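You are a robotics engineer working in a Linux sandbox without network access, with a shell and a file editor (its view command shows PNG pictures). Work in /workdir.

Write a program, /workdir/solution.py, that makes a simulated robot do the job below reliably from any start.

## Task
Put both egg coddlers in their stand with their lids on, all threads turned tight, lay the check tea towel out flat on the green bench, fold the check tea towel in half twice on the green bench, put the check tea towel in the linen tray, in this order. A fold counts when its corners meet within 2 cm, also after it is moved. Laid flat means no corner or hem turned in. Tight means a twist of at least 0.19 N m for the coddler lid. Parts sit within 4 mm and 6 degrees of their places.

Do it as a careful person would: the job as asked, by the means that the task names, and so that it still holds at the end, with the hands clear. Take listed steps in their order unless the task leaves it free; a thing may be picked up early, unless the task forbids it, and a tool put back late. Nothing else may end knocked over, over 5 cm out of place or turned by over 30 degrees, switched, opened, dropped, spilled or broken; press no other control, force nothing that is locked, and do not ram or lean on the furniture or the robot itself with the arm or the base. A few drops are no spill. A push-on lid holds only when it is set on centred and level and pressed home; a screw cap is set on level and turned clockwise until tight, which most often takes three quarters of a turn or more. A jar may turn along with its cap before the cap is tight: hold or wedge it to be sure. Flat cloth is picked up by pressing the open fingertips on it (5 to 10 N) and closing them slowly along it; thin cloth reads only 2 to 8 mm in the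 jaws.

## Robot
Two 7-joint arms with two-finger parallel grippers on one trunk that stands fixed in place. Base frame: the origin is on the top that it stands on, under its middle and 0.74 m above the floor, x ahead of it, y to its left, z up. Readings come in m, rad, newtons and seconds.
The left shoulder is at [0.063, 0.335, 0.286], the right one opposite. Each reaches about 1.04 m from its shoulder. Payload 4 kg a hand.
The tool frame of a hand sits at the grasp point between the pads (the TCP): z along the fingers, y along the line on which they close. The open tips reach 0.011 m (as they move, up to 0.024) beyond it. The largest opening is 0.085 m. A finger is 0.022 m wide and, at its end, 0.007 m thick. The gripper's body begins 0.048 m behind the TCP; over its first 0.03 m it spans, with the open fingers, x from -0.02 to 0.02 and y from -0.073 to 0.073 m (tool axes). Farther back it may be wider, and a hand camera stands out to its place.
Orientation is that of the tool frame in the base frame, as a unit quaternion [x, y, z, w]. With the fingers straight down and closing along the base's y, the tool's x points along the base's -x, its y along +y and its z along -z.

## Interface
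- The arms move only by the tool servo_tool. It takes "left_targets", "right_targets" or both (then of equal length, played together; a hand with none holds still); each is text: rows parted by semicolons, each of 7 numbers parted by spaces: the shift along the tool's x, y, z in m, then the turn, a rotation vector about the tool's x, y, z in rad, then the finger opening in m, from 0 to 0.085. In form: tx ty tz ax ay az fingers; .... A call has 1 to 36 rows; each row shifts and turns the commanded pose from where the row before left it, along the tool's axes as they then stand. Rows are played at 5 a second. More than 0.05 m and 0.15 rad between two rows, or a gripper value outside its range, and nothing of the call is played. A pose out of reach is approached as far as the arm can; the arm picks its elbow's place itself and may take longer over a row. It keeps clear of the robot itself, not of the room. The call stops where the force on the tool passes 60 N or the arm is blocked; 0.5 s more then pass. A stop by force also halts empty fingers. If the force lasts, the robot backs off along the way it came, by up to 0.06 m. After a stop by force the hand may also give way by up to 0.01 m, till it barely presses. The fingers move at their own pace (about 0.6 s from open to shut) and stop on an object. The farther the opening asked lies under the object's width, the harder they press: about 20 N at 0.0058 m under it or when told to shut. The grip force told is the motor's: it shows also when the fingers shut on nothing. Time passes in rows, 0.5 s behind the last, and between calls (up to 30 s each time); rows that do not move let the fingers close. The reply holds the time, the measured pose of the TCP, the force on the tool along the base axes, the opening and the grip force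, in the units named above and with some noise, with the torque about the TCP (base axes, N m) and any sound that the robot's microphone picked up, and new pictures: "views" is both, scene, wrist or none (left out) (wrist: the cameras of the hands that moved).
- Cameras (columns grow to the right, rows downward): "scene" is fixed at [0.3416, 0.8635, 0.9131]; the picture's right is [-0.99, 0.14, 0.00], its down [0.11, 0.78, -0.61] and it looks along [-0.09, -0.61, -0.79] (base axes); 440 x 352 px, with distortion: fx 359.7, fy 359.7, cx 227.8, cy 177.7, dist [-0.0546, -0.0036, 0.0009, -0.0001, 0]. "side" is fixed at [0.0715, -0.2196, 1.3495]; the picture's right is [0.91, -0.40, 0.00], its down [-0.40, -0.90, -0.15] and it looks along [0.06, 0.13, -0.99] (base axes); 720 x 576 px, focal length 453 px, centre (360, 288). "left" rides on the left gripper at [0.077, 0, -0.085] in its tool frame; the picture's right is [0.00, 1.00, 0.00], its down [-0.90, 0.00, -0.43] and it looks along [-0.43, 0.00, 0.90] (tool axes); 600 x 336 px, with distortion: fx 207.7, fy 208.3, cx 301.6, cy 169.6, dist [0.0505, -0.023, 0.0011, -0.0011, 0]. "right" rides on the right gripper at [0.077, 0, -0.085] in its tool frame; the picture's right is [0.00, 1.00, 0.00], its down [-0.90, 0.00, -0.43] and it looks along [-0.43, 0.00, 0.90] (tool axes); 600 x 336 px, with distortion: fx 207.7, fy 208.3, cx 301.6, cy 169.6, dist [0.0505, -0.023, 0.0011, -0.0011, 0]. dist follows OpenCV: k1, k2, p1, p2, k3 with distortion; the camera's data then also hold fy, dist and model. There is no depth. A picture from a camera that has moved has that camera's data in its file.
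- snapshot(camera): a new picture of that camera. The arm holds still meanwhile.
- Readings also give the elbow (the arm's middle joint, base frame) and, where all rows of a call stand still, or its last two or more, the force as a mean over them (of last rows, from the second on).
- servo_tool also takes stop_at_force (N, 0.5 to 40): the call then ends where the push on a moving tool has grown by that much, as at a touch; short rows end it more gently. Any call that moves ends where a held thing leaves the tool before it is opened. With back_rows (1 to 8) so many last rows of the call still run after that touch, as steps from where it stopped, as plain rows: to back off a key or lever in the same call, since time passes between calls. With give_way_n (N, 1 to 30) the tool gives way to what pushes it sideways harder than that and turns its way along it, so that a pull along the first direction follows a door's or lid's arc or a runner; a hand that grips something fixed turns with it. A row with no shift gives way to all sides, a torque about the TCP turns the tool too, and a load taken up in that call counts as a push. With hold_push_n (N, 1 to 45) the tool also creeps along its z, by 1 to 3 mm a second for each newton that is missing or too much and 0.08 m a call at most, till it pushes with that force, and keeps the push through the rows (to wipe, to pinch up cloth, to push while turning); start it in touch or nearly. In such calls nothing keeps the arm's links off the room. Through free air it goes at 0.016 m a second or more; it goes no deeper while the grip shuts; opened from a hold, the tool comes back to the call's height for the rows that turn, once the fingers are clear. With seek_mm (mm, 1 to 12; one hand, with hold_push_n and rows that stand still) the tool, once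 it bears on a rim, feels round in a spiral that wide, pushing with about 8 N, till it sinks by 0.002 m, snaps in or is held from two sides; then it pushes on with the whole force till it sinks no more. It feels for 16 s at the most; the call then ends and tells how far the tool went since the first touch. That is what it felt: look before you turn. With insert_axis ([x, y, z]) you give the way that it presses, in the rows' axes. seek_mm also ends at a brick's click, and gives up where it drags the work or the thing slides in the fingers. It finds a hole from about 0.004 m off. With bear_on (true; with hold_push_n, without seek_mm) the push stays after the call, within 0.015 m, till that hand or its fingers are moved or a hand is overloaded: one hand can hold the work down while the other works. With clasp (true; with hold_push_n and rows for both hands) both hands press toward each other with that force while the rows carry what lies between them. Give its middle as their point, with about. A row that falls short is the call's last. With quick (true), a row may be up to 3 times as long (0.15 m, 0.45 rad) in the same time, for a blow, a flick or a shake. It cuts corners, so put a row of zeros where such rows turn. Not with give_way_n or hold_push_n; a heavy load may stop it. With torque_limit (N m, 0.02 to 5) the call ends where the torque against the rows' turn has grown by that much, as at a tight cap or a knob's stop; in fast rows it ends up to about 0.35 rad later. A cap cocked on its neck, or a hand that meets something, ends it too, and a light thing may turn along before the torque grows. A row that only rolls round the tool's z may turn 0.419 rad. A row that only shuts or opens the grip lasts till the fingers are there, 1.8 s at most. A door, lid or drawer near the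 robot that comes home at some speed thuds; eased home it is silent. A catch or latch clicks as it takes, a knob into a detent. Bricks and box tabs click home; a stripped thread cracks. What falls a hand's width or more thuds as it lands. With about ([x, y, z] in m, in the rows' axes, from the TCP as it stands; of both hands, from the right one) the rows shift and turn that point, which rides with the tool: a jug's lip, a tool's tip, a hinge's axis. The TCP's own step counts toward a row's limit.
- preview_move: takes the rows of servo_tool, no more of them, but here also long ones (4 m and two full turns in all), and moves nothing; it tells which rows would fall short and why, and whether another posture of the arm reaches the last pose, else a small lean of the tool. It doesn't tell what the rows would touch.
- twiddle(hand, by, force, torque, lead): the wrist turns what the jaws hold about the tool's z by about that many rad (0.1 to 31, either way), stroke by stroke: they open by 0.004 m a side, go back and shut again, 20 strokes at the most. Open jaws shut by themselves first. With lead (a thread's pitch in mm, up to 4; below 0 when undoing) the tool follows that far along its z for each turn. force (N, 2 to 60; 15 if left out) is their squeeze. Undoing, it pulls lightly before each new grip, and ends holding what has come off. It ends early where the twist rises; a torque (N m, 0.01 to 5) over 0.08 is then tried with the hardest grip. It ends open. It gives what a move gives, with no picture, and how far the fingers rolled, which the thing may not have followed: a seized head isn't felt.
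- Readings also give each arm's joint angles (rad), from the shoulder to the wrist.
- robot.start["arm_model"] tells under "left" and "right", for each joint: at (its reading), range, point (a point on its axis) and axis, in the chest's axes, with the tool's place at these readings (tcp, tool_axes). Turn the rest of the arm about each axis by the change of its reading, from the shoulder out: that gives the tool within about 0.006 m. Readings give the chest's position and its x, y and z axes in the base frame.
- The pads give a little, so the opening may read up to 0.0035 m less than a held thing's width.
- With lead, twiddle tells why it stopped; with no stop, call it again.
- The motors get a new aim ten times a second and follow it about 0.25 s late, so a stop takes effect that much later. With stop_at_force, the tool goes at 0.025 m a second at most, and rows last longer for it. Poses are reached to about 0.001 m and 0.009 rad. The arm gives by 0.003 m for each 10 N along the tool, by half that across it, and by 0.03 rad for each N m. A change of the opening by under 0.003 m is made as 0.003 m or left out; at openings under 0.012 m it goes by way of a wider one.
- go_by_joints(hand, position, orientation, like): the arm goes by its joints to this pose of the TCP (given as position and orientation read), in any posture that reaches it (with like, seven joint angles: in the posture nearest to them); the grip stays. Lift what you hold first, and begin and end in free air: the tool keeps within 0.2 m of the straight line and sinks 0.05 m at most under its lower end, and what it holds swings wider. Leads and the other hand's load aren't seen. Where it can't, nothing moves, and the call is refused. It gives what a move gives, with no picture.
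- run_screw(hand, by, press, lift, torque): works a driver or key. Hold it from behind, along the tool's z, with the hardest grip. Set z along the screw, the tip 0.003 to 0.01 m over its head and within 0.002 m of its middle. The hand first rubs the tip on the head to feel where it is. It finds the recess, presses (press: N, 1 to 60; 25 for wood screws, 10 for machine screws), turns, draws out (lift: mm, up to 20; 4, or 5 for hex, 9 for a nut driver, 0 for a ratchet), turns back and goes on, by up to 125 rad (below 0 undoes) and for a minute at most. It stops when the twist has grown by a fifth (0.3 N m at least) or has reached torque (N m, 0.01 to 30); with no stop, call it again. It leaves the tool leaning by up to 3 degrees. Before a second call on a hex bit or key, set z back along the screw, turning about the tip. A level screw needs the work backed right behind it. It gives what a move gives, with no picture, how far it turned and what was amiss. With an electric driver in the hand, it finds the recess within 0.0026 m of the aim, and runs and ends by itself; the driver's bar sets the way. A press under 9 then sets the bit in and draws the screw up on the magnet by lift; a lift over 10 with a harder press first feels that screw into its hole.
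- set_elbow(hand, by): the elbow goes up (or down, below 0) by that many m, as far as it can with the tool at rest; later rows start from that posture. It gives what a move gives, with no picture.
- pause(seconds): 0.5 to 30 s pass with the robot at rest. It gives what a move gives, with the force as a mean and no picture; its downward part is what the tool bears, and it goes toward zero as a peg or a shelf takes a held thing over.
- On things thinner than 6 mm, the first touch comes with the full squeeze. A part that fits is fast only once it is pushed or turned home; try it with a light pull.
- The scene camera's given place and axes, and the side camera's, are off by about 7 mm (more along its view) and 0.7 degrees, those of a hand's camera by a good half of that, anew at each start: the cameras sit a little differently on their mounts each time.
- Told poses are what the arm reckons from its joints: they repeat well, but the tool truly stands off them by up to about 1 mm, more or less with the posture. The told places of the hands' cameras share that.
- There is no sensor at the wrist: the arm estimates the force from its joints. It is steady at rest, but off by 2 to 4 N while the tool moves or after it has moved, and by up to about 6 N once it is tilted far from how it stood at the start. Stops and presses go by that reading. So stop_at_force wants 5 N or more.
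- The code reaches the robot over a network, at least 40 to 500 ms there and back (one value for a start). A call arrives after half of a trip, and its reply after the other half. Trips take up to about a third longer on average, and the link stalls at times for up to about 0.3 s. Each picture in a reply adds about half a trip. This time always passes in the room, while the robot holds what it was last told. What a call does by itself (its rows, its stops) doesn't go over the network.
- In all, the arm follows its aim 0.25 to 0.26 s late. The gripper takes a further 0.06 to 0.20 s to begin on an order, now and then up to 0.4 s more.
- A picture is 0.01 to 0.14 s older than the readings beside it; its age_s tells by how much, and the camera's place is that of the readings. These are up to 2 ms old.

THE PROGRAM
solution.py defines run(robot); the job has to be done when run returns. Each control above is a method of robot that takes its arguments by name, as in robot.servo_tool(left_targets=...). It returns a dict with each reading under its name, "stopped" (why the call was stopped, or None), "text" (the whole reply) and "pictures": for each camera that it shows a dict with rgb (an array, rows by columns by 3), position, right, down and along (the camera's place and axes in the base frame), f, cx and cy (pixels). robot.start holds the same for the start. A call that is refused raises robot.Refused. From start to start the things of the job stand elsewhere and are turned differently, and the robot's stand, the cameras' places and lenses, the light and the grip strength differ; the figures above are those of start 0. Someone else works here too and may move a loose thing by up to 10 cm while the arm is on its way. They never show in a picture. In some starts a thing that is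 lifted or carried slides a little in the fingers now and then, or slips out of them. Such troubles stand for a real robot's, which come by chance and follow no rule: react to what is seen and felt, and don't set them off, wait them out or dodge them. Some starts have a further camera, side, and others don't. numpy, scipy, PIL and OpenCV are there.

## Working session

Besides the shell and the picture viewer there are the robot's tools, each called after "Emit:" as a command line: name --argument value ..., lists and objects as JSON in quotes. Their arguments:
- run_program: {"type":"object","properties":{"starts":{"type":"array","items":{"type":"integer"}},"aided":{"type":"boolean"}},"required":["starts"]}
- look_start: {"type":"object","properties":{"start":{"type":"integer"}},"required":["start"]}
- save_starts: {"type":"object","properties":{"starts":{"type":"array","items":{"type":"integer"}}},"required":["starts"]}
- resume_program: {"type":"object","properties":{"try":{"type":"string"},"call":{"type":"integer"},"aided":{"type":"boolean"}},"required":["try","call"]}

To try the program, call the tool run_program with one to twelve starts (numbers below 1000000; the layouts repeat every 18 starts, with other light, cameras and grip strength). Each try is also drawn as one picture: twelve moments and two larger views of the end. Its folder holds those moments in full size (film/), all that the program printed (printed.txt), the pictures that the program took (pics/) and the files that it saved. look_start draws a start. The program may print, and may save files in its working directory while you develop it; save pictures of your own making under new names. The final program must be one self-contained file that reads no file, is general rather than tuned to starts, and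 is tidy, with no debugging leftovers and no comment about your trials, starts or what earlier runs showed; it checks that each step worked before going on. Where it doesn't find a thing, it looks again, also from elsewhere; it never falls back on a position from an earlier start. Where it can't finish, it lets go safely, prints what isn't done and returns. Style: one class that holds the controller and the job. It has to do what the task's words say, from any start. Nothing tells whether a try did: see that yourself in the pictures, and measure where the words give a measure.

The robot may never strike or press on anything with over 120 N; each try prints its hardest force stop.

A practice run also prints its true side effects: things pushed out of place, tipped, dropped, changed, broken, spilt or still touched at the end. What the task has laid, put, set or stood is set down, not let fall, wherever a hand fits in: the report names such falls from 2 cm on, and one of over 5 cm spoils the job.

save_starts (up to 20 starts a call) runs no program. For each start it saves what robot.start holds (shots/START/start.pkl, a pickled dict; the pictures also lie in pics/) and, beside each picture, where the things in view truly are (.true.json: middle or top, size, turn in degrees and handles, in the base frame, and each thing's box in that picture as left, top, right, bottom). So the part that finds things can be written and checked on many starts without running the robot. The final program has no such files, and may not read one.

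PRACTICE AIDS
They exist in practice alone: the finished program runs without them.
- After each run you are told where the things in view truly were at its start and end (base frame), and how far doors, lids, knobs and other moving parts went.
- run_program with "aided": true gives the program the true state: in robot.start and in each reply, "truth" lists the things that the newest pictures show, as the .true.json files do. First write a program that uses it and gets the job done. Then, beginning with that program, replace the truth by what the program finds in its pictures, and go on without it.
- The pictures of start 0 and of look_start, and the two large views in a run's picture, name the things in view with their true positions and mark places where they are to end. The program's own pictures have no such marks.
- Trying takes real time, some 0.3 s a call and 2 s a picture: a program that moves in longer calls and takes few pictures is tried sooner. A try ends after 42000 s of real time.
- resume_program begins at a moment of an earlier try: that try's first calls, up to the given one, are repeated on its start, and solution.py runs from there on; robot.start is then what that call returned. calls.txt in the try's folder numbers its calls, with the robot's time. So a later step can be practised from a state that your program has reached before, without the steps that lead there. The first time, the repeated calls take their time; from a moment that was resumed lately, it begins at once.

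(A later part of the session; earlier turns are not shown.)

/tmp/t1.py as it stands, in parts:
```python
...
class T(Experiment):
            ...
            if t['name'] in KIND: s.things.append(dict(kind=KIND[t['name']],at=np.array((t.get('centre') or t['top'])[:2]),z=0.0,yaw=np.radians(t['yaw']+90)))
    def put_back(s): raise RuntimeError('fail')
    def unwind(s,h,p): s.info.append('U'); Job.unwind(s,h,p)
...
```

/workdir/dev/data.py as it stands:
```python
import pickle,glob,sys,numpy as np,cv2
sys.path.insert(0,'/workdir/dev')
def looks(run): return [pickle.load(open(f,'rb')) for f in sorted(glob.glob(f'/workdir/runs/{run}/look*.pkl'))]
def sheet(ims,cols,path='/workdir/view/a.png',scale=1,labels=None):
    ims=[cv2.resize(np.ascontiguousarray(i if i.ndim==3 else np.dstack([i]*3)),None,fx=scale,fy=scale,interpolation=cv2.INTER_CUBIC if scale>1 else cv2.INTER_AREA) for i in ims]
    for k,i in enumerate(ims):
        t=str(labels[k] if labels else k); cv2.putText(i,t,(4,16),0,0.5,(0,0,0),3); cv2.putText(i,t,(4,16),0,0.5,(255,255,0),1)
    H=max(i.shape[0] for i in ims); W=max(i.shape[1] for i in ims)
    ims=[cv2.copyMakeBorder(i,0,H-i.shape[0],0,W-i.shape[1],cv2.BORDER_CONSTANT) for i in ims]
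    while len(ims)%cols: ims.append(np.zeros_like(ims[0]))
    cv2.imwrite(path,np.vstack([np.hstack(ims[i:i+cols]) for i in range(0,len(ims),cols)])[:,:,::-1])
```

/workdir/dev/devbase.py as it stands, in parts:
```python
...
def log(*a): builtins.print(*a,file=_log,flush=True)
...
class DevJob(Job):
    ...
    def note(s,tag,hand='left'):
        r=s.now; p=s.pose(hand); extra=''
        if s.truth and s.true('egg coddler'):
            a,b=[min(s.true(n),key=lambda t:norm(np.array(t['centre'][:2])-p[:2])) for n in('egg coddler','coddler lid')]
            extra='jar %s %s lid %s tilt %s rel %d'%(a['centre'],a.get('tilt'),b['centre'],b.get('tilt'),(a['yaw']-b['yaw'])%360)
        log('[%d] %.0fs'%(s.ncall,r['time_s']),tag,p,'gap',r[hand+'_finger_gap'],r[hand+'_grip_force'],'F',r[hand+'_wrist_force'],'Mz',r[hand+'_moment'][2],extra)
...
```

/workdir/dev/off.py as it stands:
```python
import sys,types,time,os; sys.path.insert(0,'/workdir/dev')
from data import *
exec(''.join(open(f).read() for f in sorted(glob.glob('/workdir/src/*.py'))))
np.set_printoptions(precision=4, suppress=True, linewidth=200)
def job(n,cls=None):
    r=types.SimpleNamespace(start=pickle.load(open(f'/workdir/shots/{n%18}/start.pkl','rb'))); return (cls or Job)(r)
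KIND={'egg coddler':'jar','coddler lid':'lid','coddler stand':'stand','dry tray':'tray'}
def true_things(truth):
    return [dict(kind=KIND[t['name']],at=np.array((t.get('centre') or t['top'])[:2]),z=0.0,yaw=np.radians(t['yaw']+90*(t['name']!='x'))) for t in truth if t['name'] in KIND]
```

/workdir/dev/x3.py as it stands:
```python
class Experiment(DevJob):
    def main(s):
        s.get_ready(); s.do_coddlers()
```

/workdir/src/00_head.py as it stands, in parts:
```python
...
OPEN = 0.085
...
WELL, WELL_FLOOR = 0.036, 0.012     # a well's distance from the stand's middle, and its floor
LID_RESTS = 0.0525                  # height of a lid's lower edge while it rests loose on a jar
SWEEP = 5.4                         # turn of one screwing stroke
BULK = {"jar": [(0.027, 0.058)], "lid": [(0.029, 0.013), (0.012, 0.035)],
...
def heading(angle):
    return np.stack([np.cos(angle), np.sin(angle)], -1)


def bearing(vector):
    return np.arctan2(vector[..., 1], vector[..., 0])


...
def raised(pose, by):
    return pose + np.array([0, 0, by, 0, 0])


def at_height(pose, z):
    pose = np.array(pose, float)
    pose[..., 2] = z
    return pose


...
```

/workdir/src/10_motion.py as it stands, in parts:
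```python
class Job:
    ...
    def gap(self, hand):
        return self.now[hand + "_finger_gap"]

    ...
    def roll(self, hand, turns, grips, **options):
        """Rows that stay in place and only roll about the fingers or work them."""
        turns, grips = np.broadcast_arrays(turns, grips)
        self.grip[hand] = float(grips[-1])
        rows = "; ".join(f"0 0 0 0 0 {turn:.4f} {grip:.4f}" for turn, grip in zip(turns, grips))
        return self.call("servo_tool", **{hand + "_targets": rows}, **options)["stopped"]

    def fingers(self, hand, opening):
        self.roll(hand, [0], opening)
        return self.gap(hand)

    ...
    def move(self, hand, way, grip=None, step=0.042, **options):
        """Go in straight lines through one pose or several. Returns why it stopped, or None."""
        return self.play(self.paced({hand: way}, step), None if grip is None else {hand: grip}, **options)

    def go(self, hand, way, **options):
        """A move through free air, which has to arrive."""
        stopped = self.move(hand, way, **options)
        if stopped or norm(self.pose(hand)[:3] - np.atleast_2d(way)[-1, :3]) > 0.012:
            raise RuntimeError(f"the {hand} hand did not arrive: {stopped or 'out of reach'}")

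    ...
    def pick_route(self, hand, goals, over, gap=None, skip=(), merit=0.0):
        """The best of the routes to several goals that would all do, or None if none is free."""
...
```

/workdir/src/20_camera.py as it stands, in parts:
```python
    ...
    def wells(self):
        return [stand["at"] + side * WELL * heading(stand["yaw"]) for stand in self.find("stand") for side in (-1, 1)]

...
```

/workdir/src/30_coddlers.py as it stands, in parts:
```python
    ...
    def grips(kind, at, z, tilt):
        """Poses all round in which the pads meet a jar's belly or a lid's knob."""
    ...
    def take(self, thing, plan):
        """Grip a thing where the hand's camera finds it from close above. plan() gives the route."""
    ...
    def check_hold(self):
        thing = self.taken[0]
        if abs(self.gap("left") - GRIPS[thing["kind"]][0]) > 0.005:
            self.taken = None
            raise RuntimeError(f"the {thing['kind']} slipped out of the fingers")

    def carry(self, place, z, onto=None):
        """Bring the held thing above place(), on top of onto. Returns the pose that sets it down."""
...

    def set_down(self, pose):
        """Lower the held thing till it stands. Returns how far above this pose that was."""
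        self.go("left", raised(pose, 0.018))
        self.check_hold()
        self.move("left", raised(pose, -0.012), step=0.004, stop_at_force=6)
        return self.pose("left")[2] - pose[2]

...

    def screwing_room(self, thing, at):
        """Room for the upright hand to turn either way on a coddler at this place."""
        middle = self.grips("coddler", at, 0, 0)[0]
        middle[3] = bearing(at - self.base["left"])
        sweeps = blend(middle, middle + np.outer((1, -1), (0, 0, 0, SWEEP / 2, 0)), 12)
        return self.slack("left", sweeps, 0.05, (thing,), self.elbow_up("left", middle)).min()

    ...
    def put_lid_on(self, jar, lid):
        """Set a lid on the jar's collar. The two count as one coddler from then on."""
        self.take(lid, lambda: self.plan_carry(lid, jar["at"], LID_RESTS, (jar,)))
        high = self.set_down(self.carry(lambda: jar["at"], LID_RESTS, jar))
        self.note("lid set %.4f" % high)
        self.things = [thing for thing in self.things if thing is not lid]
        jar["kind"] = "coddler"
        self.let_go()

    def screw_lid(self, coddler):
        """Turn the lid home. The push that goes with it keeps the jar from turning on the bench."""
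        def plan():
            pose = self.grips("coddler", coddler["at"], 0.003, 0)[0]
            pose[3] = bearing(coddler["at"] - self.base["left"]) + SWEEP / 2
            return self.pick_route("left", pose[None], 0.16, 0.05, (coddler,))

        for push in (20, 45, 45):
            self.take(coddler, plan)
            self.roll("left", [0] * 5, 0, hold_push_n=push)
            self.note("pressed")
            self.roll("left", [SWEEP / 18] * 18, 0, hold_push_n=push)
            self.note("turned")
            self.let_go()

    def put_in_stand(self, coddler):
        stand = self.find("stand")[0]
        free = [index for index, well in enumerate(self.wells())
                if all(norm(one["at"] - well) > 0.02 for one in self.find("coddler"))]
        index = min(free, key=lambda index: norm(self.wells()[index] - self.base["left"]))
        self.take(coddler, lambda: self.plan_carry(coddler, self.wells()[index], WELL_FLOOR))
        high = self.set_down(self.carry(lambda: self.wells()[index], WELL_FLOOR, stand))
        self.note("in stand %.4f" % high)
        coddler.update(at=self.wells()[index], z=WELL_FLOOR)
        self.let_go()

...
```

```bash
cd /workdir && python3 - <<'EOF'
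p='src/30_coddlers.py'; s=open(p).read()
old=s[s.index("    def set_down(self"):s.index("    def screwing_room")]
new='''    def set_down(self, pose, play=0.008):
        """Lower the held thing till it stands. If it rests on a rim, higher than play, feel round."""
        for aside in np.vstack([[0, 0], 0.003 * heading(np.arange(6) * np.pi / 3)]):
            there = pose + np.r_[aside, 0, 0, 0]
            self.go("left", [at_height(self.pose("left"), pose[2] + 0.018), raised(there, 0.018)][-1 - any(aside):])
            self.check_hold()
            self.move("left", raised(there, -0.012), step=0.004, stop_at_force=6)
            self.note("set down %.4f" % (self.pose("left")[2] - pose[2]))
            if self.pose("left")[2] - pose[2] < play:
                return
        raise RuntimeError(f"the {self.taken[0]['kind']} does not go into its place")

    def let_go(self):
        self.fingers("left", min(self.gap("left") + 0.014, OPEN))
        self.taken = None
        self.move("left", raised(self.pose("left"), 0.06))

'''
s=s.replace(old,new)
s=s.replace('''        high = self.set_down(self.carry(lambda: jar["at"], LID_RESTS, jar))
        self.note("lid set %.4f" % high)
''','''        self.set_down(self.carry(lambda: jar["at"], LID_RESTS, jar))
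''')
s=s.replace('''        high = self.set_down(self.carry(lambda: self.wells()[index], WELL_FLOOR, stand))
        self.note("in stand %.4f" % high)
''','''        self.set_down(self.carry(lambda: self.wells()[index], WELL_FLOOR, stand), play=0.004)
''')
old=s[s.index("    def screw_lid(self"):s.index("    def put_in_stand")]
new='''    def screw_stroke(self, coddler, sweep, push):
        """Turn the lid under a push that keeps the jar from turning. Returns the hand's last height."""
        def plan():
            pose = self.grips("coddler", coddler["at"], 0.003, 0)[0]
            pose[3] = bearing(coddler["at"] - self.base["left"]) + sweep - SWEEP / 2
            return self.pick_route("left", pose[None], 0.16, 0.05, (coddler,))

        self.take(coddler, plan)
        self.roll("left", [0] * 5, 0, hold_push_n=push)
        stopped = self.roll("left", [0.3] * round(sweep / 0.3), 0, hold_push_n=push)
        self.note("turned")
        end = self.pose("left")
        self.roll("left", [0] * 4, 0, hold_push_n=4)
        coddler["at"] = self.pose("left")[:2]
        self.let_go()
        return np.nan if stopped else end[2]

    def screw_lid(self, coddler):
        """Turn the lid till it is down on its seat and a further stroke takes it no deeper."""
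        self.screw_stroke(coddler, SWEEP, 20)
        heights = [self.screw_stroke(coddler, SWEEP, 43)]
        for _ in range(6):
            heights.append(self.screw_stroke(coddler, SWEEP / 2, 43))
            if heights[-1] < SEATED and np.nanmin(heights[:-1] + [1]) - heights[-1] < 0.0004:
                return
        raise RuntimeError("a lid does not go tight")

'''
s=s.replace(old,new); open(p,'w').write(s)
p='src/00_head.py'; s=open(p).read()
s=s.replace("SWEEP = 5.4 ","SEATED = 0.0897                     # the TCP is below this while it presses on a lid that is home\nSWEEP = 5.4 ")
open(p,'w').write(s)
EOF
./build.sh dev/devbase.py dev/x3.py; sed -i 's/^    def put_back(s): raise/    def screw_stroke(s,*a): Job.screw_stroke(s,*a); return 0.088\n    def put_back(s): raise/' dev/t1.py; python3 dev/t1.py 0 2 7 | cut -c1-100
```

```text
0 ok sim 269 cpu 4 U U cal5 cal5 U sv5 l c c c c:-0.45 l:-0.30 c c c c:-0.30 sv5
2 ok sim 303 cpu 3 U U cal5 U cal5 sv5 l c c c c j:-0.30 l:-0.45 U c c c c sv5
7 ok sim 286 cpu 2 U U cal5 cal5 U sv5 l c c c c j:-0.30 l c c c c sv5
```

Emit:
run_program --starts '[58,61,65,66,67,69]' --aided true

```text
start 58: the program ran to its end; ended at 460 s after 253 calls; force stops 0; side effects: none; picture: runs/011_start58/film.png
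truly, at the start (base frame, m): coddler stand middle [0.195, 0.207, 0.01], turned -172.0 degrees; egg coddler middle [0.18, 0.351, 0.029], turned 177.0 degrees; egg coddler middle [0.37, 0.184, 0.029], turned -168.0 degrees; coddler lid middle [0.342, 0.434, 0.018], turned -128.0 degrees; coddler lid middle [0.432, 0.357, 0.018], turned -94.0 degrees; check tea towel middle [0.278, -0.114, 0.018], its own corners [[0.336, -0.007, 0.002], [0.25, 0.0, 0.001], [0.272, -0.075, 0.041], [0.369, -0.23, 0.001]], 26% lying open; green bench top [0.185, -0.05, 0.0], turned 90.0 degrees; dry tray top [0.335, -0.413, 0.006], turned 78.0 degrees; linen tray middle [0.335, -0.413, 0.015], turned 78.0 degrees
truly, at the end (base frame, m): coddler stand middle [0.194, 0.209, 0.01], turned -172.0 degrees; egg coddler middle [0.199, 0.174, 0.041], turned -26.0 degrees; egg coddler middle [0.188, 0.247, 0.041], turned 87.0 degrees; coddler lid middle [0.199, 0.174, 0.079], turned -151.0 degrees; coddler lid middle [0.188, 0.247, 0.079], turned -19.0 degrees; check tea towel middle [0.278, -0.114, 0.018], its own corners [[0.336, -0.007, 0.002], [0.25, 0.0, 0.001], [0.272, -0.075, 0.041], [0.369, -0.23, 0.001]], 26% lying open; green bench top [0.185, -0.05, 0.0], turned 90.0 degrees; dry tray top [0.335, -0.413, 0.006], turned 78.0 degrees; linen tray middle [0.335, -0.413, 0.015], turned 78.0 degrees
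Trying again: the coddler does not go into its place.
Trying again: the grip on the lid failed.

start 61: the program ran to its end; ended at 350 s after 182 calls; force stops 0; side effects: none; picture: runs/011_start61/film.png
truly, at the start (base frame, m): coddler stand middle [0.317, 0.423, 0.01], turned -25.0 degrees; egg coddler middle [0.093, 0.165, 0.029], turned 59.0 degrees; egg coddler middle [0.393, 0.076, 0.029], turned 106.0 degrees; coddler lid middle [0.492, 0.2, 0.018], turned -167.0 degrees; coddler lid middle [0.483, 0.333, 0.018], turned -73.0 degrees; check tea towel middle [0.368, -0.141, 0.02], its own corners [[0.368, -0.029, 0.005], [0.293, -0.061, 0.001], [0.345, -0.124, 0.061], [0.486, -0.209, 0.001]], 25% lying open; green bench top [0.235, -0.05, 0.0], turned 90.0 degrees; dry tray top [0.297, -0.435, 0.006], turned 76.0 degrees
truly, at the end (base frame, m): coddler stand middle [0.317, 0.423, 0.01], turned -25.0 degrees; egg coddler middle [0.334, 0.457, 0.041], turned -53.0 degrees; egg coddler middle [0.303, 0.39, 0.041], turned -84.0 degrees; coddler lid middle [0.303, 0.39, 0.079], turned -178.0 degrees; coddler lid middle [0.334, 0.457, 0.079], turned -5.0 degrees; check tea towel middle [0.368, -0.141, 0.02], its own corners [[0.368, -0.029, 0.005], [0.293, -0.061, 0.001], [0.345, -0.124, 0.061], [0.486, -0.209, 0.001]], 25% lying open; green bench top [0.235, -0.05, 0.0], turned 90.0 degrees; dry tray top [0.297, -0.435, 0.006], turned 76.0 degrees; linen tray middle [0.297, -0.435, 0.015], turned 76.0 degrees
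Trying again: the grip on the lid failed.

start 65: the program ran to its end; ended at 538 s after 260 calls; force stops 0; side effects: none; picture: runs/011_start65/film.png
truly, at the start (base frame, m): coddler stand middle [0.315, 0.295, 0.01], turned 90.0 degrees; egg coddler middle [0.209, 0.144, 0.029], turned -68.0 degrees; egg coddler middle [0.208, 0.404, 0.029], turned -143.0 degrees; coddler lid middle [0.522, 0.264, 0.018], turned 27.0 degrees; coddler lid middle [0.357, 0.493, 0.018], turned 81.0 degrees; check tea towel middle [0.308, 0.002, 0.018], its own corners [[0.331, 0.125, 0.002], [0.242, 0.114, 0.001], [0.239, 0.024, 0.001], [0.403, -0.125, 0.001]], 28% lying open; green bench top [0.235, 0.0, 0.0], turned 90.0 degrees; dry tray top [0.367, -0.272, 0.006], turned 86.0 degrees; linen tray middle [0.367, -0.272, 0.015], turned 86.0 degrees
truly, at the end (base frame, m): coddler stand middle [0.315, 0.295, 0.01], turned 90.0 degrees; egg coddler middle [0.387, 0.15, 0.027], turned 24.0 degrees; egg coddler middle [0.208, 0.404, 0.029], turned -143.0 degrees; coddler lid middle [0.401, 0.115, 0.029], turned 20.0 degrees; coddler lid middle [0.357, 0.493, 0.018], turned 81.0 degrees; check tea towel middle [0.308, 0.002, 0.018], its own corners [[0.331, 0.125, 0.002], [0.242, 0.114, 0.001], [0.239, 0.024, 0.001], [0.403, -0.125, 0.001]], 28% lying open; green bench top [0.235, 0.0, 0.0], turned 90.0 degrees; dry tray top [0.367, -0.272, 0.006], turned 86.0 degrees; linen tray middle [0.367, -0.272, 0.015], turned 86.0 degrees
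Trying again: the left hand did not arrive: stopped in row 5 (left hand): the held thing l
Trying again: some of the things cannot be found.
Trying again: some of the things cannot be found.
Trying again: some of the things cannot be found.
Trying again: some of the things cannot be found.
Trying again: some of the things cannot be found.
Trying again: some of the things cannot be found.
Trying again: some of the things cannot be found.
FAILED ; s.do_coddlers()
                   ~~~~~~~~~~~~~^^
  File "solution.py", line 906, in do_coddlers
    raise RuntimeError("the coddlers keep going wrong")
RuntimeError: the coddlers keep going wrong

start 66: the program ran to its end; ended at 668 s after 300 calls; force stops 0; side effects: none; picture: runs/011_start66/film.png
truly, at the start (base frame, m): coddler stand middle [0.24, 0.231, 0.01], turned -18.0 degrees; egg coddler middle [0.433, 0.48, 0.029], turned -126.0 degrees; egg coddler middle [0.379, 0.114, 0.029], turned 21.0 degrees; coddler lid middle [0.26, 0.405, 0.018], turned 23.0 degrees; coddler lid middle [0.424, 0.349, 0.018], turned -114.0 degrees; check tea towel middle [0.25, -0.127, 0.02], its own corners [[0.326, -0.031, 0.006], [0.238, -0.015, 0.001], [0.239, -0.071, 0.037], [0.311, -0.23, 0.002]], 23% lying open; green bench top [0.185, -0.05, 0.0], turned 90.0 degrees; dry tray top [0.341, -0.342, 0.006], turned 93.0 degrees
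truly, at the end (base frame, m): coddler stand middle [0.238, 0.232, 0.01], turned -17.0 degrees; egg coddler middle [0.249, 0.267, 0.041], turned -29.0 degrees; egg coddler middle [0.229, 0.197, 0.041], turned -175.0 degrees; coddler lid middle [0.229, 0.197, 0.079], turned 7.0 degrees; coddler lid middle [0.249, 0.267, 0.079], turned 163.0 degrees; check tea towel middle [0.25, -0.127, 0.02], its own corners [[0.326, -0.031, 0.006], [0.238, -0.015, 0.001], [0.239, -0.071, 0.037], [0.311, -0.23, 0.002]], 23% lying open; green bench top [0.185, -0.05, 0.0], turned 90.0 degrees; dry tray top [0.341, -0.342, 0.006], turned 93.0 degrees; linen tray middle [0.341, -0.342, 0.015], turned 93.0 degrees
Trying again: the grip on the coddler failed.
Trying again: the grip on the jar failed.
Trying again: the grip on the jar failed.
Trying again: some of the things cannot be found.

start 67: the program ran to its end; ended at 968 s after 471 calls; force stops 0; side effects: none; picture: runs/011_start67/film.png
truly, at the start (base frame, m): coddler stand middle [0.338, 0.19, 0.01], turned 159.0 degrees; egg coddler middle [0.204, 0.492, 0.029], turned 26.0 degrees; egg coddler middle [0.203, 0.406, 0.029], turned 88.0 degrees; coddler lid middle [0.386, 0.402, 0.018], turned -138.0 degrees; coddler lid middle [0.176, 0.218, 0.018], turned -93.0 degrees; check tea towel middle [0.339, -0.028, 0.019], its own corners [[0.393, 0.067, 0.006], [0.308, 0.068, 0.001], [0.338, -0.05, 0.066], [0.446, -0.109, 0.004]], 25% lying open; green bench top [0.235, 0.0, 0.0], turned 90.0 degrees; dry tray top [0.347, -0.326, 0.006], turned 75.0 degrees
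truly, at the end (base frame, m): coddler stand middle [0.338, 0.19, 0.01], turned 159.0 degrees; egg coddler middle [0.35, 0.224, 0.041], turned -119.0 degrees; egg coddler middle [0.325, 0.155, 0.041], turned 66.0 degrees; coddler lid middle [0.35, 0.224, 0.079], turned -99.0 degrees; coddler lid middle [0.325, 0.155, 0.079], turned 66.0 degrees; check tea towel middle [0.339, -0.028, 0.019], its own corners [[0.393, 0.067, 0.006], [0.308, 0.068, 0.001], [0.338, -0.05, 0.066], [0.446, -0.109, 0.004]], 25% lying open; green bench top [0.235, 0.0, 0.0], turned 90.0 degrees; dry tray top [0.347, -0.326, 0.006], turned 75.0 degrees; linen tray middle [0.347, -0.326, 0.015], turned 75.0 degrees
Trying again: the coddler does not go into its place.
Trying again: the coddler does not go into its place.
Trying again: the coddler does not go into its place.
Trying again: the coddler does not go into its place.

start 69: the program ran to its end; ended at 606 s after 288 calls; force stops 0; side effects: none; picture: runs/011_start69/film.png
truly, at the start (base frame, m): coddler stand middle [0.201, 0.205, 0.01], turned -16.0 degrees; egg coddler middle [0.208, 0.376, 0.029], turned -99.0 degrees; egg coddler middle [0.284, 0.479, 0.029], turned -91.0 degrees; coddler lid middle [0.332, 0.342, 0.018], turned -147.0 degrees; coddler lid middle [0.381, 0.459, 0.018], turned 8.0 degrees; check tea towel middle [0.324, -0.034, 0.02], its own corners [[0.315, 0.077, 0.012], [0.246, 0.032, 0.001], [0.254, -0.006, 0.001], [0.437, -0.108, 0.001]], 23% lying open; green bench top [0.235, 0.0, 0.0], turned 90.0 degrees; dry tray top [0.287, -0.413, 0.006], turned 97.0 degrees
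truly, at the end (base frame, m): coddler stand middle [0.2, 0.206, 0.01], turned -16.0 degrees; egg coddler middle [0.189, 0.172, 0.041], turned -103.0 degrees; egg coddler middle [0.21, 0.242, 0.041], turned -86.0 degrees; coddler lid middle [0.189, 0.172, 0.079], turned 22.0 degrees; coddler lid middle [0.21, 0.242, 0.079], turned -168.0 degrees; check tea towel middle [0.324, -0.034, 0.02], its own corners [[0.315, 0.077, 0.012], [0.246, 0.032, 0.001], [0.254, -0.006, 0.001], [0.437, -0.108, 0.001]], 23% lying open; green bench top [0.235, 0.0, 0.0], turned 90.0 degrees; dry tray top [0.287, -0.413, 0.006], turned 97.0 degrees; linen tray middle [0.287, -0.413, 0.015], turned 97.0 degrees
Trying again: the coddler does not go into its place.
Trying again: the grip on the lid failed.
```

```bash
cd /workdir; cat > dev/show.sh <<'EOF'
#!/bin/bash
# show.sh run_dir pattern before after
grep -E -B${3:-4} -A${4:-0} -m${5:-1} "$2" /workdir/runs/$1/log.txt | sed 's/{.*}//; s/(left hand): the force on the tool changed.*/touch/; s/  */ /g' | cut -c1-210
EOF
chmod +x dev/show.sh; dev/show.sh 011_start65 "PRINT" 5; echo; dev/show.sh 011_start58 "does not go" 17 | grep -v stopped | head -5;  echo; dev/show.sh 011_start67 "does not go" 17 | grep -v stopped| head -5; echo; for n in 58 61 69; do dev/show.sh 011_start$n "grip on the lid" 2; done; dev/show.sh 011_start66 "grip on the" 2 0 3; dev/show.sh 011_start66 "cannot be" 1
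```

```text
[74] 160s turned [ 0.3847 0.1712 0.0878 -3.1256 -0.016 ] gap 0.0236 21.6 F [-0.7, 1.0, 43.7] Mz 0.63 jar [0.383, 0.171, 0.029] 0 lid [0.383, 0.171, 0.067] tilt 0 rel 85
 [79] locate pic 21 coddler [-0.1 -1.1] (0.52)
[84] 182s turned [ 0.3844 0.1698 0.0878 -3.1336 -0.018 ] gap 0.0236 22.2 F [-0.8, 1.1, 44.0] Mz 0.62 jar [0.387, 0.17, 0.029] 0 lid [0.387, 0.17, 0.067] tilt 0 rel 85
 [89] locate pic 22 coddler [0.8 0.3] (0.28)
 [93] stopped: stopped in row 5 (left hand): the held thing left the tool; the commanded pose is now the measured one
PRINT Trying again: the left hand did not arrive: stopped in row 5 (left hand): the held thing left the tool; the commanded pose is now the measured one.

 [81] locate pic 20 coddler [-0.3 -0.3] (0.48)
[86] 168s held off [ 0.0033 -0.0054] [ 0.1533 0.2791 0.1707 -0.7809 -0.3006] gap 0.024 30.3 F [0.3, -1.3, -1.6] Mz -0.11 jar [0.151, 0.283, 0.107] 1 lid [0.151, 0.282, 0.145] tilt 1 rel 106
 [86] locate pic 21 stand [-0. 0.5] (0.51)
[89] 172s set down 0.0077 [ 0.1897 0.2439 0.1128 -0.7889 -0.3029] gap 0.024 30.4 F [-0.9, -1.6, 0.0] Mz -0.09 jar [0.186, 0.248, 0.049] 1 lid [0.186, 0.247, 0.087] tilt 1 rel 106
[91] 174s set down 0.0072 [ 0.1927 0.2438 0.1123 -0.7813 -0.3102] gap 0.024 30.8 F [0.5, 0.3, -2.4] Mz -0.06 jar [0.188, 0.249, 0.049] 3 lid [0.189, 0.248, 0.086] tilt 3 rel 106

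 [98] locate pic 23 coddler [1.3 7.3] (0.29)
[103] 220s held off [-0.0039 0.0071] [ 0.3785 0.2702 0.1307 -2.0944 -0.0025] gap 0.0237 25.8 F [1.1, -0.1, -0.6] Mz 0.03 jar [0.376, 0.264, 0.069] 3 lid [0.375, 0.265, 0.107] tilt 3 rel 340
 [103] locate pic 24 stand [-0.9 -1.5] (0.50)
[106] 225s set down 0.0079 [ 0.3476 0.218 0.1109 -2.0944 -0.001 ] gap 0.0237 25.9 F [-1.3, -1.5, 2.8] Mz 0.0 jar [0.345, 0.213, 0.05] 2 lid [0.344, 0.213, 0.087] tilt 2 rel 340
[108] 228s set down 0.0080 [ 0.3495 0.2189 0.111 -2.0944 -0.0025] gap 0.024 25.8 F [-0.2, 0.2, -1.0] Mz 0.07 jar [0.347, 0.214, 0.05] 1 lid [0.346, 0.214, 0.087] tilt 1 rel 340

[168] 312s set down 0.0002 [ 0.3659 0.3216 0.0528 0.257 -0.4454] gap 0.0536 30.6 F [0.0, -0.1, 1.2] Mz 0.05 jar [0.361, 0.32, 0.029] 0 lid [0.342, 0.434, 0.018] tilt 0 rel 305
 [172] locate pic 33 lid [-1. -0.9] (0.67)
PRINT Trying again: the grip on the lid failed.
[34] survey stand [ 0.5 -2.2] (0.82) tray [-0.8 -0.9] (0.57) jar [ 0.8 -1.6] (0.64) jar [-0.7 -1.8] (0.52) lid [ 0.8 -2.6] (0.61) lid [ 1.3 -1.7] (0.53)
 [36] locate pic 16 lid [ 0.9 -1.7] (0.68)
PRINT Trying again: the grip on the lid failed.
[193] 410s set down -0.0004 [ 0.3239 0.481 0.0518 0.2619 -0.2999] gap 0.054 23.2 F [0.7, 1.0, 1.8] Mz 0.01 jar [0.321, 0.48, 0.029] 0 lid [0.332, 0.342, 0.018] tilt 0 rel 48
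 [197] locate pic 37 lid [0.8 0. ] (0.51)
PRINT Trying again: the grip on the lid failed.
 [166] locate pic 34 coddler [-0.4 0.8] (0.29)
 [168] stopped: stopped in row 3 touch
PRINT Trying again: the grip on the coddler failed.
--
[237] 543s set down 0.0001 [ 0.254 0.2643 0.1052 -0.5199 -0.3054] gap 0.0238 36.9 F [-2.8, -1.8, 1.6] Mz 0.1 jar [0.249, 0.267, 0.041] 0 lid [0.249, 0.267, 0.079] tilt 0 rel 168
 [241] locate pic 49 jar [ 2.1 -2.5] (0.26)
PRINT Trying again: the grip on the jar failed.
--
[261] survey stand [-0.9 0.8] (0.23) tray [-2.3 -0.5] (0.41) coddler [2.6 0.4] (0.29) jar [ 0.8 -2.3] (0.19) lid [ 29.3 -238.8] (0.19)
 [263] locate pic 58 jar [ 2.1 -2.9] (0.26)
PRINT Trying again: the grip on the jar failed.
[289] survey stand [-0.8 1.3] (0.25) tray [-6. -0.5] (0.46) coddler [2.3 0.8] (0.31) jar [ 2.2 -2.7] (0.19)
PRINT Trying again: some of the things cannot be found.
```

```bash
cd /workdir && cat > /tmp/a2.py <<'EOF'
exec(open('/workdir/dev/off.py').read())
ims=[];lab=[]
for run,ks in (('011_start65',(22,23)),('011_start58',(20,21)),('011_start67',(23,24)),('011_start66',(49,56))):
    L=looks(run); j=job(int(run[9:]))
    for k in ks: ims.append(L[k-1]['rgb']); lab.append(run[9:]+' %d'%k)
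sheet(ims,2,labels=lab)
EOF
python3 /tmp/a2.py; grep -h "set down" runs/011_*/log.txt | awk '{printf "%s ", $5}'; echo; grep -h "held off" runs/011_*/log.txt | sed 's/  */ /g; s/gap.*Mz//' | cut -c1-150 | head -30
```

```text
-0.0004 0.0077 0.0072 0.0072 0.0069 0.0071 0.0065 0.0061 0.0076 0.0004 0.0002 0.0051 0.0057 0.0032 -0.0004 0.0001 -0.0001 -0.0009 -0.0000 0.0052 -0.0003 -0.0005 0.0008 -0.0007 0.0000 -0.0036 0.0001 -0.0005 0.0053 0.0079 0.0080 0.0070 0.0072 0.0069 0.0070 0.0070 0.0081 0.0077 0.0072 0.0073 0.0072 0.0075 0.0072 0.0080 0.0076 0.0071 0.0075 0.0075 0.0072 0.0071 0.0084 0.0084 0.0080 0.0082 0.0082 0.0082 0.0076 -0.0004 -0.0001 0.0050 -0.0001 -0.0008 0.0016 0.0081 0.0076 0.0077 0.0078 0.0079 0.0073 0.0065 0.0008 -0.0004 -0.0004 0.0079 0.0008 
[42] 81s held off [0.0001 0.0003] [0.3714 0.1276 0.1192 1.568 0.0014]  -0.1 jar [0.37, 0.184, 0.029] 0 lid [0.371, 0.128, 0.095] tilt 1 rel 286
[86] 168s held off [ 0.0033 -0.0054] [ 0.1533 0.2791 0.1707 -0.7809 -0.3006]  -0.11 jar [0.151, 0.283, 0.107] 1 lid [0.151, 0.282, 0.145] tilt 1 rel 1
[153] 290s held off [ 0.0018 -0.0056] [ 0.1547 0.2792 0.1715 -0.7859 -0.2994]  -0.07 jar [0.151, 0.282, 0.107] 1 lid [0.151, 0.283, 0.145] tilt 1 rel 
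[193] 349s held off [0.0003 0.0006] [0.3596 0.2632 0.1186 1.5651 0.0014]  0.01 jar [0.36, 0.32, 0.029] 0 lid [0.36, 0.264, 0.095] tilt 0 rel 305
[237] 439s held off [ 0.0057 -0.001 ] [ 0.1561 0.1984 0.2096 -0.5221 -0.2977]  0.0 jar [0.152, 0.201, 0.146] 1 lid [0.152, 0.201, 0.183] tilt 1 rel 12
[57] 112s held off [-0.0003 0.0002] [0.3921 0.0194 0.1191 1.5722 0. ]  -0.14 jar [0.393, 0.076, 0.029] 0 lid [0.392, 0.021, 0.096] tilt 1 rel 274
[101] 199s held off [-0.0019 0.0004] [ 0.3557 0.402 0.1461 -2.8849 -0.0025]  -0.26 jar [0.355, 0.403, 0.084] 0 lid [0.355, 0.403, 0.121] tilt 0 rel 94
[123] 235s held off [-0.0005 -0.0002] [ 0.145 0.0928 0.1181 -1.307 0.0016]  -0.21 jar [0.16, 0.039, 0.029] 0 lid [0.145, 0.093, 0.095] tilt 0 rel 132
[168] 330s held off [-0.0009 -0.001 ] [ 0.3587 0.5033 0.2076 -2.0854 -0.0003]  -0.21 jar [0.358, 0.503, 0.146] 0 lid [0.358, 0.504, 0.183] tilt 0 rel 
[50] 102s held off [0.0016 0.0002] [0.3523 0.1336 0.1196 1.049 0.0007]  0.19 jar [0.38, 0.18, 0.029] 0 lid [0.353, 0.134, 0.095] tilt 1 rel 265
[38] 93s held off [-0.0004 0.0003] [ 0.4347 0.4246 0.1193 1.5708 -0.0042]  0.0 jar [0.433, 0.48, 0.029] 0 lid [0.435, 0.425, 0.095] tilt 0 rel 348
[92] 219s held off [0.0004 0.0016] [ 0.2068 0.2901 0.1331 -0.5152 -0.2985]  0.02 jar [0.202, 0.293, 0.068] 1 lid [0.202, 0.294, 0.106] tilt 1 rel 169
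[104] 240s held off [-0.0009 0.0013] [ 0.3284 0.0998 0.1382 0.2568 -0.3009]  0.09 jar [0.379, 0.114, 0.029] 0 lid [0.324, 0.099, 0.113] tilt 0 rel 359
[148] 339s held off [-0.0021 -0.0002] [0.2813 0.1841 0.2073 2.8787 0.0015]  -0.04 jar [0.281, 0.184, 0.145] 0 lid [0.281, 0.184, 0.182] tilt 0 rel 178
[234] 537s held off [-0.0001 0.0011] [ 0.2072 0.2909 0.1831 -0.5192 -0.3008]  0.01 jar [0.203, 0.293, 0.119] 0 lid [0.203, 0.293, 0.156] tilt 0 rel 16
[49] 103s held off [0.0028 0.0044] [0.2723 0.4724 0.1188 1.0455 0.001 ]  -0.08 jar [0.299, 0.519, 0.029] 0 lid [0.272, 0.472, 0.094] tilt 0 rel 164
[103] 220s held off [-0.0039 0.0071] [ 0.3785 0.2702 0.1307 -2.0944 -0.0025]  0.03 jar [0.376, 0.264, 0.069] 3 lid [0.375, 0.265, 0.107] tilt 3 rel 34
[172] 365s held off [-0.0034 0.0049] [ 0.3793 0.2704 0.1306 -2.0971 -0.0089]  0.08 jar [0.376, 0.264, 0.069] 2 lid [0.375, 0.265, 0.106] tilt 2 rel 34
[241] 504s held off [ 0.0052 -0. ] [ 0.3786 0.2711 0.132 -2.0944 0. ]  0.0 jar [0.375, 0.264, 0.07] 2 lid [0.374, 0.265, 0.107] tilt 2 rel 340
[310] 642s held off [-0.0032 0.007 ] [ 0.3764 0.27 0.1312 -2.0988 -0.0025]  0.04 jar [0.375, 0.264, 0.07] 2 lid [0.373, 0.265, 0.107] tilt 2 rel 340
[379] 783s held off [-0.0012 0. ] [ 0.3772 0.2702 0.1305 -2.0961 0.0025]  0.06 jar [0.378, 0.272, 0.069] 0 lid [0.377, 0.272, 0.106] tilt 0 rel 340
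[401] 821s held off [-0.0024 -0.0015] [ 0.2852 0.5154 0.1379 -0.784 -0.2945]  -0.12 jar [0.318, 0.479, 0.029] 0 lid [0.279, 0.52, 0.112] tilt 0 rel 18
[455] 941s held off [-0.0015 -0.0019] [ 0.3638 0.1932 0.2089 -2.3557 -0.0034]  -0.01 jar [0.364, 0.193, 0.147] 0 lid [0.364, 0.194, 0.184] tilt 0 rel 
[49] 108s held off [-0.0011 -0.0005] [ 0.5338 0.4946 0.1188 -2.8807 -0.0037]  0.04 jar [0.48, 0.48, 0.029] 0 lid [0.533, 0.494, 0.093] tilt 3 rel 261
[103] 227s held off [ 0.0033 -0.005 ] [ 0.1746 0.2755 0.1486 -0.7817 -0.3019]  0.14 jar [0.171, 0.279, 0.084] 1 lid [0.171, 0.279, 0.122] tilt 1 rel 8
[180] 388s held off [0.0011 0.0003] [ 0.1741 0.276 0.1481 -0.7848 -0.3012]  0.02 jar [0.171, 0.28, 0.083] 1 lid [0.171, 0.28, 0.121] tilt 1 rel 82
[218] 457s held off [0.0004 0.0004] [0.3217 0.4235 0.1199 1.568 0.0014]  -0.02 jar [0.321, 0.48, 0.029] 0 lid [0.322, 0.424, 0.096] tilt 0 rel 55
[272] 581s held off [ 0.0056 -0.0011] [ 0.1463 0.1964 0.2103 -0.5256 -0.297 ]  0.05 jar [0.142, 0.199, 0.146] 1 lid [0.142, 0.199, 0.184] tilt 1 rel 2
```

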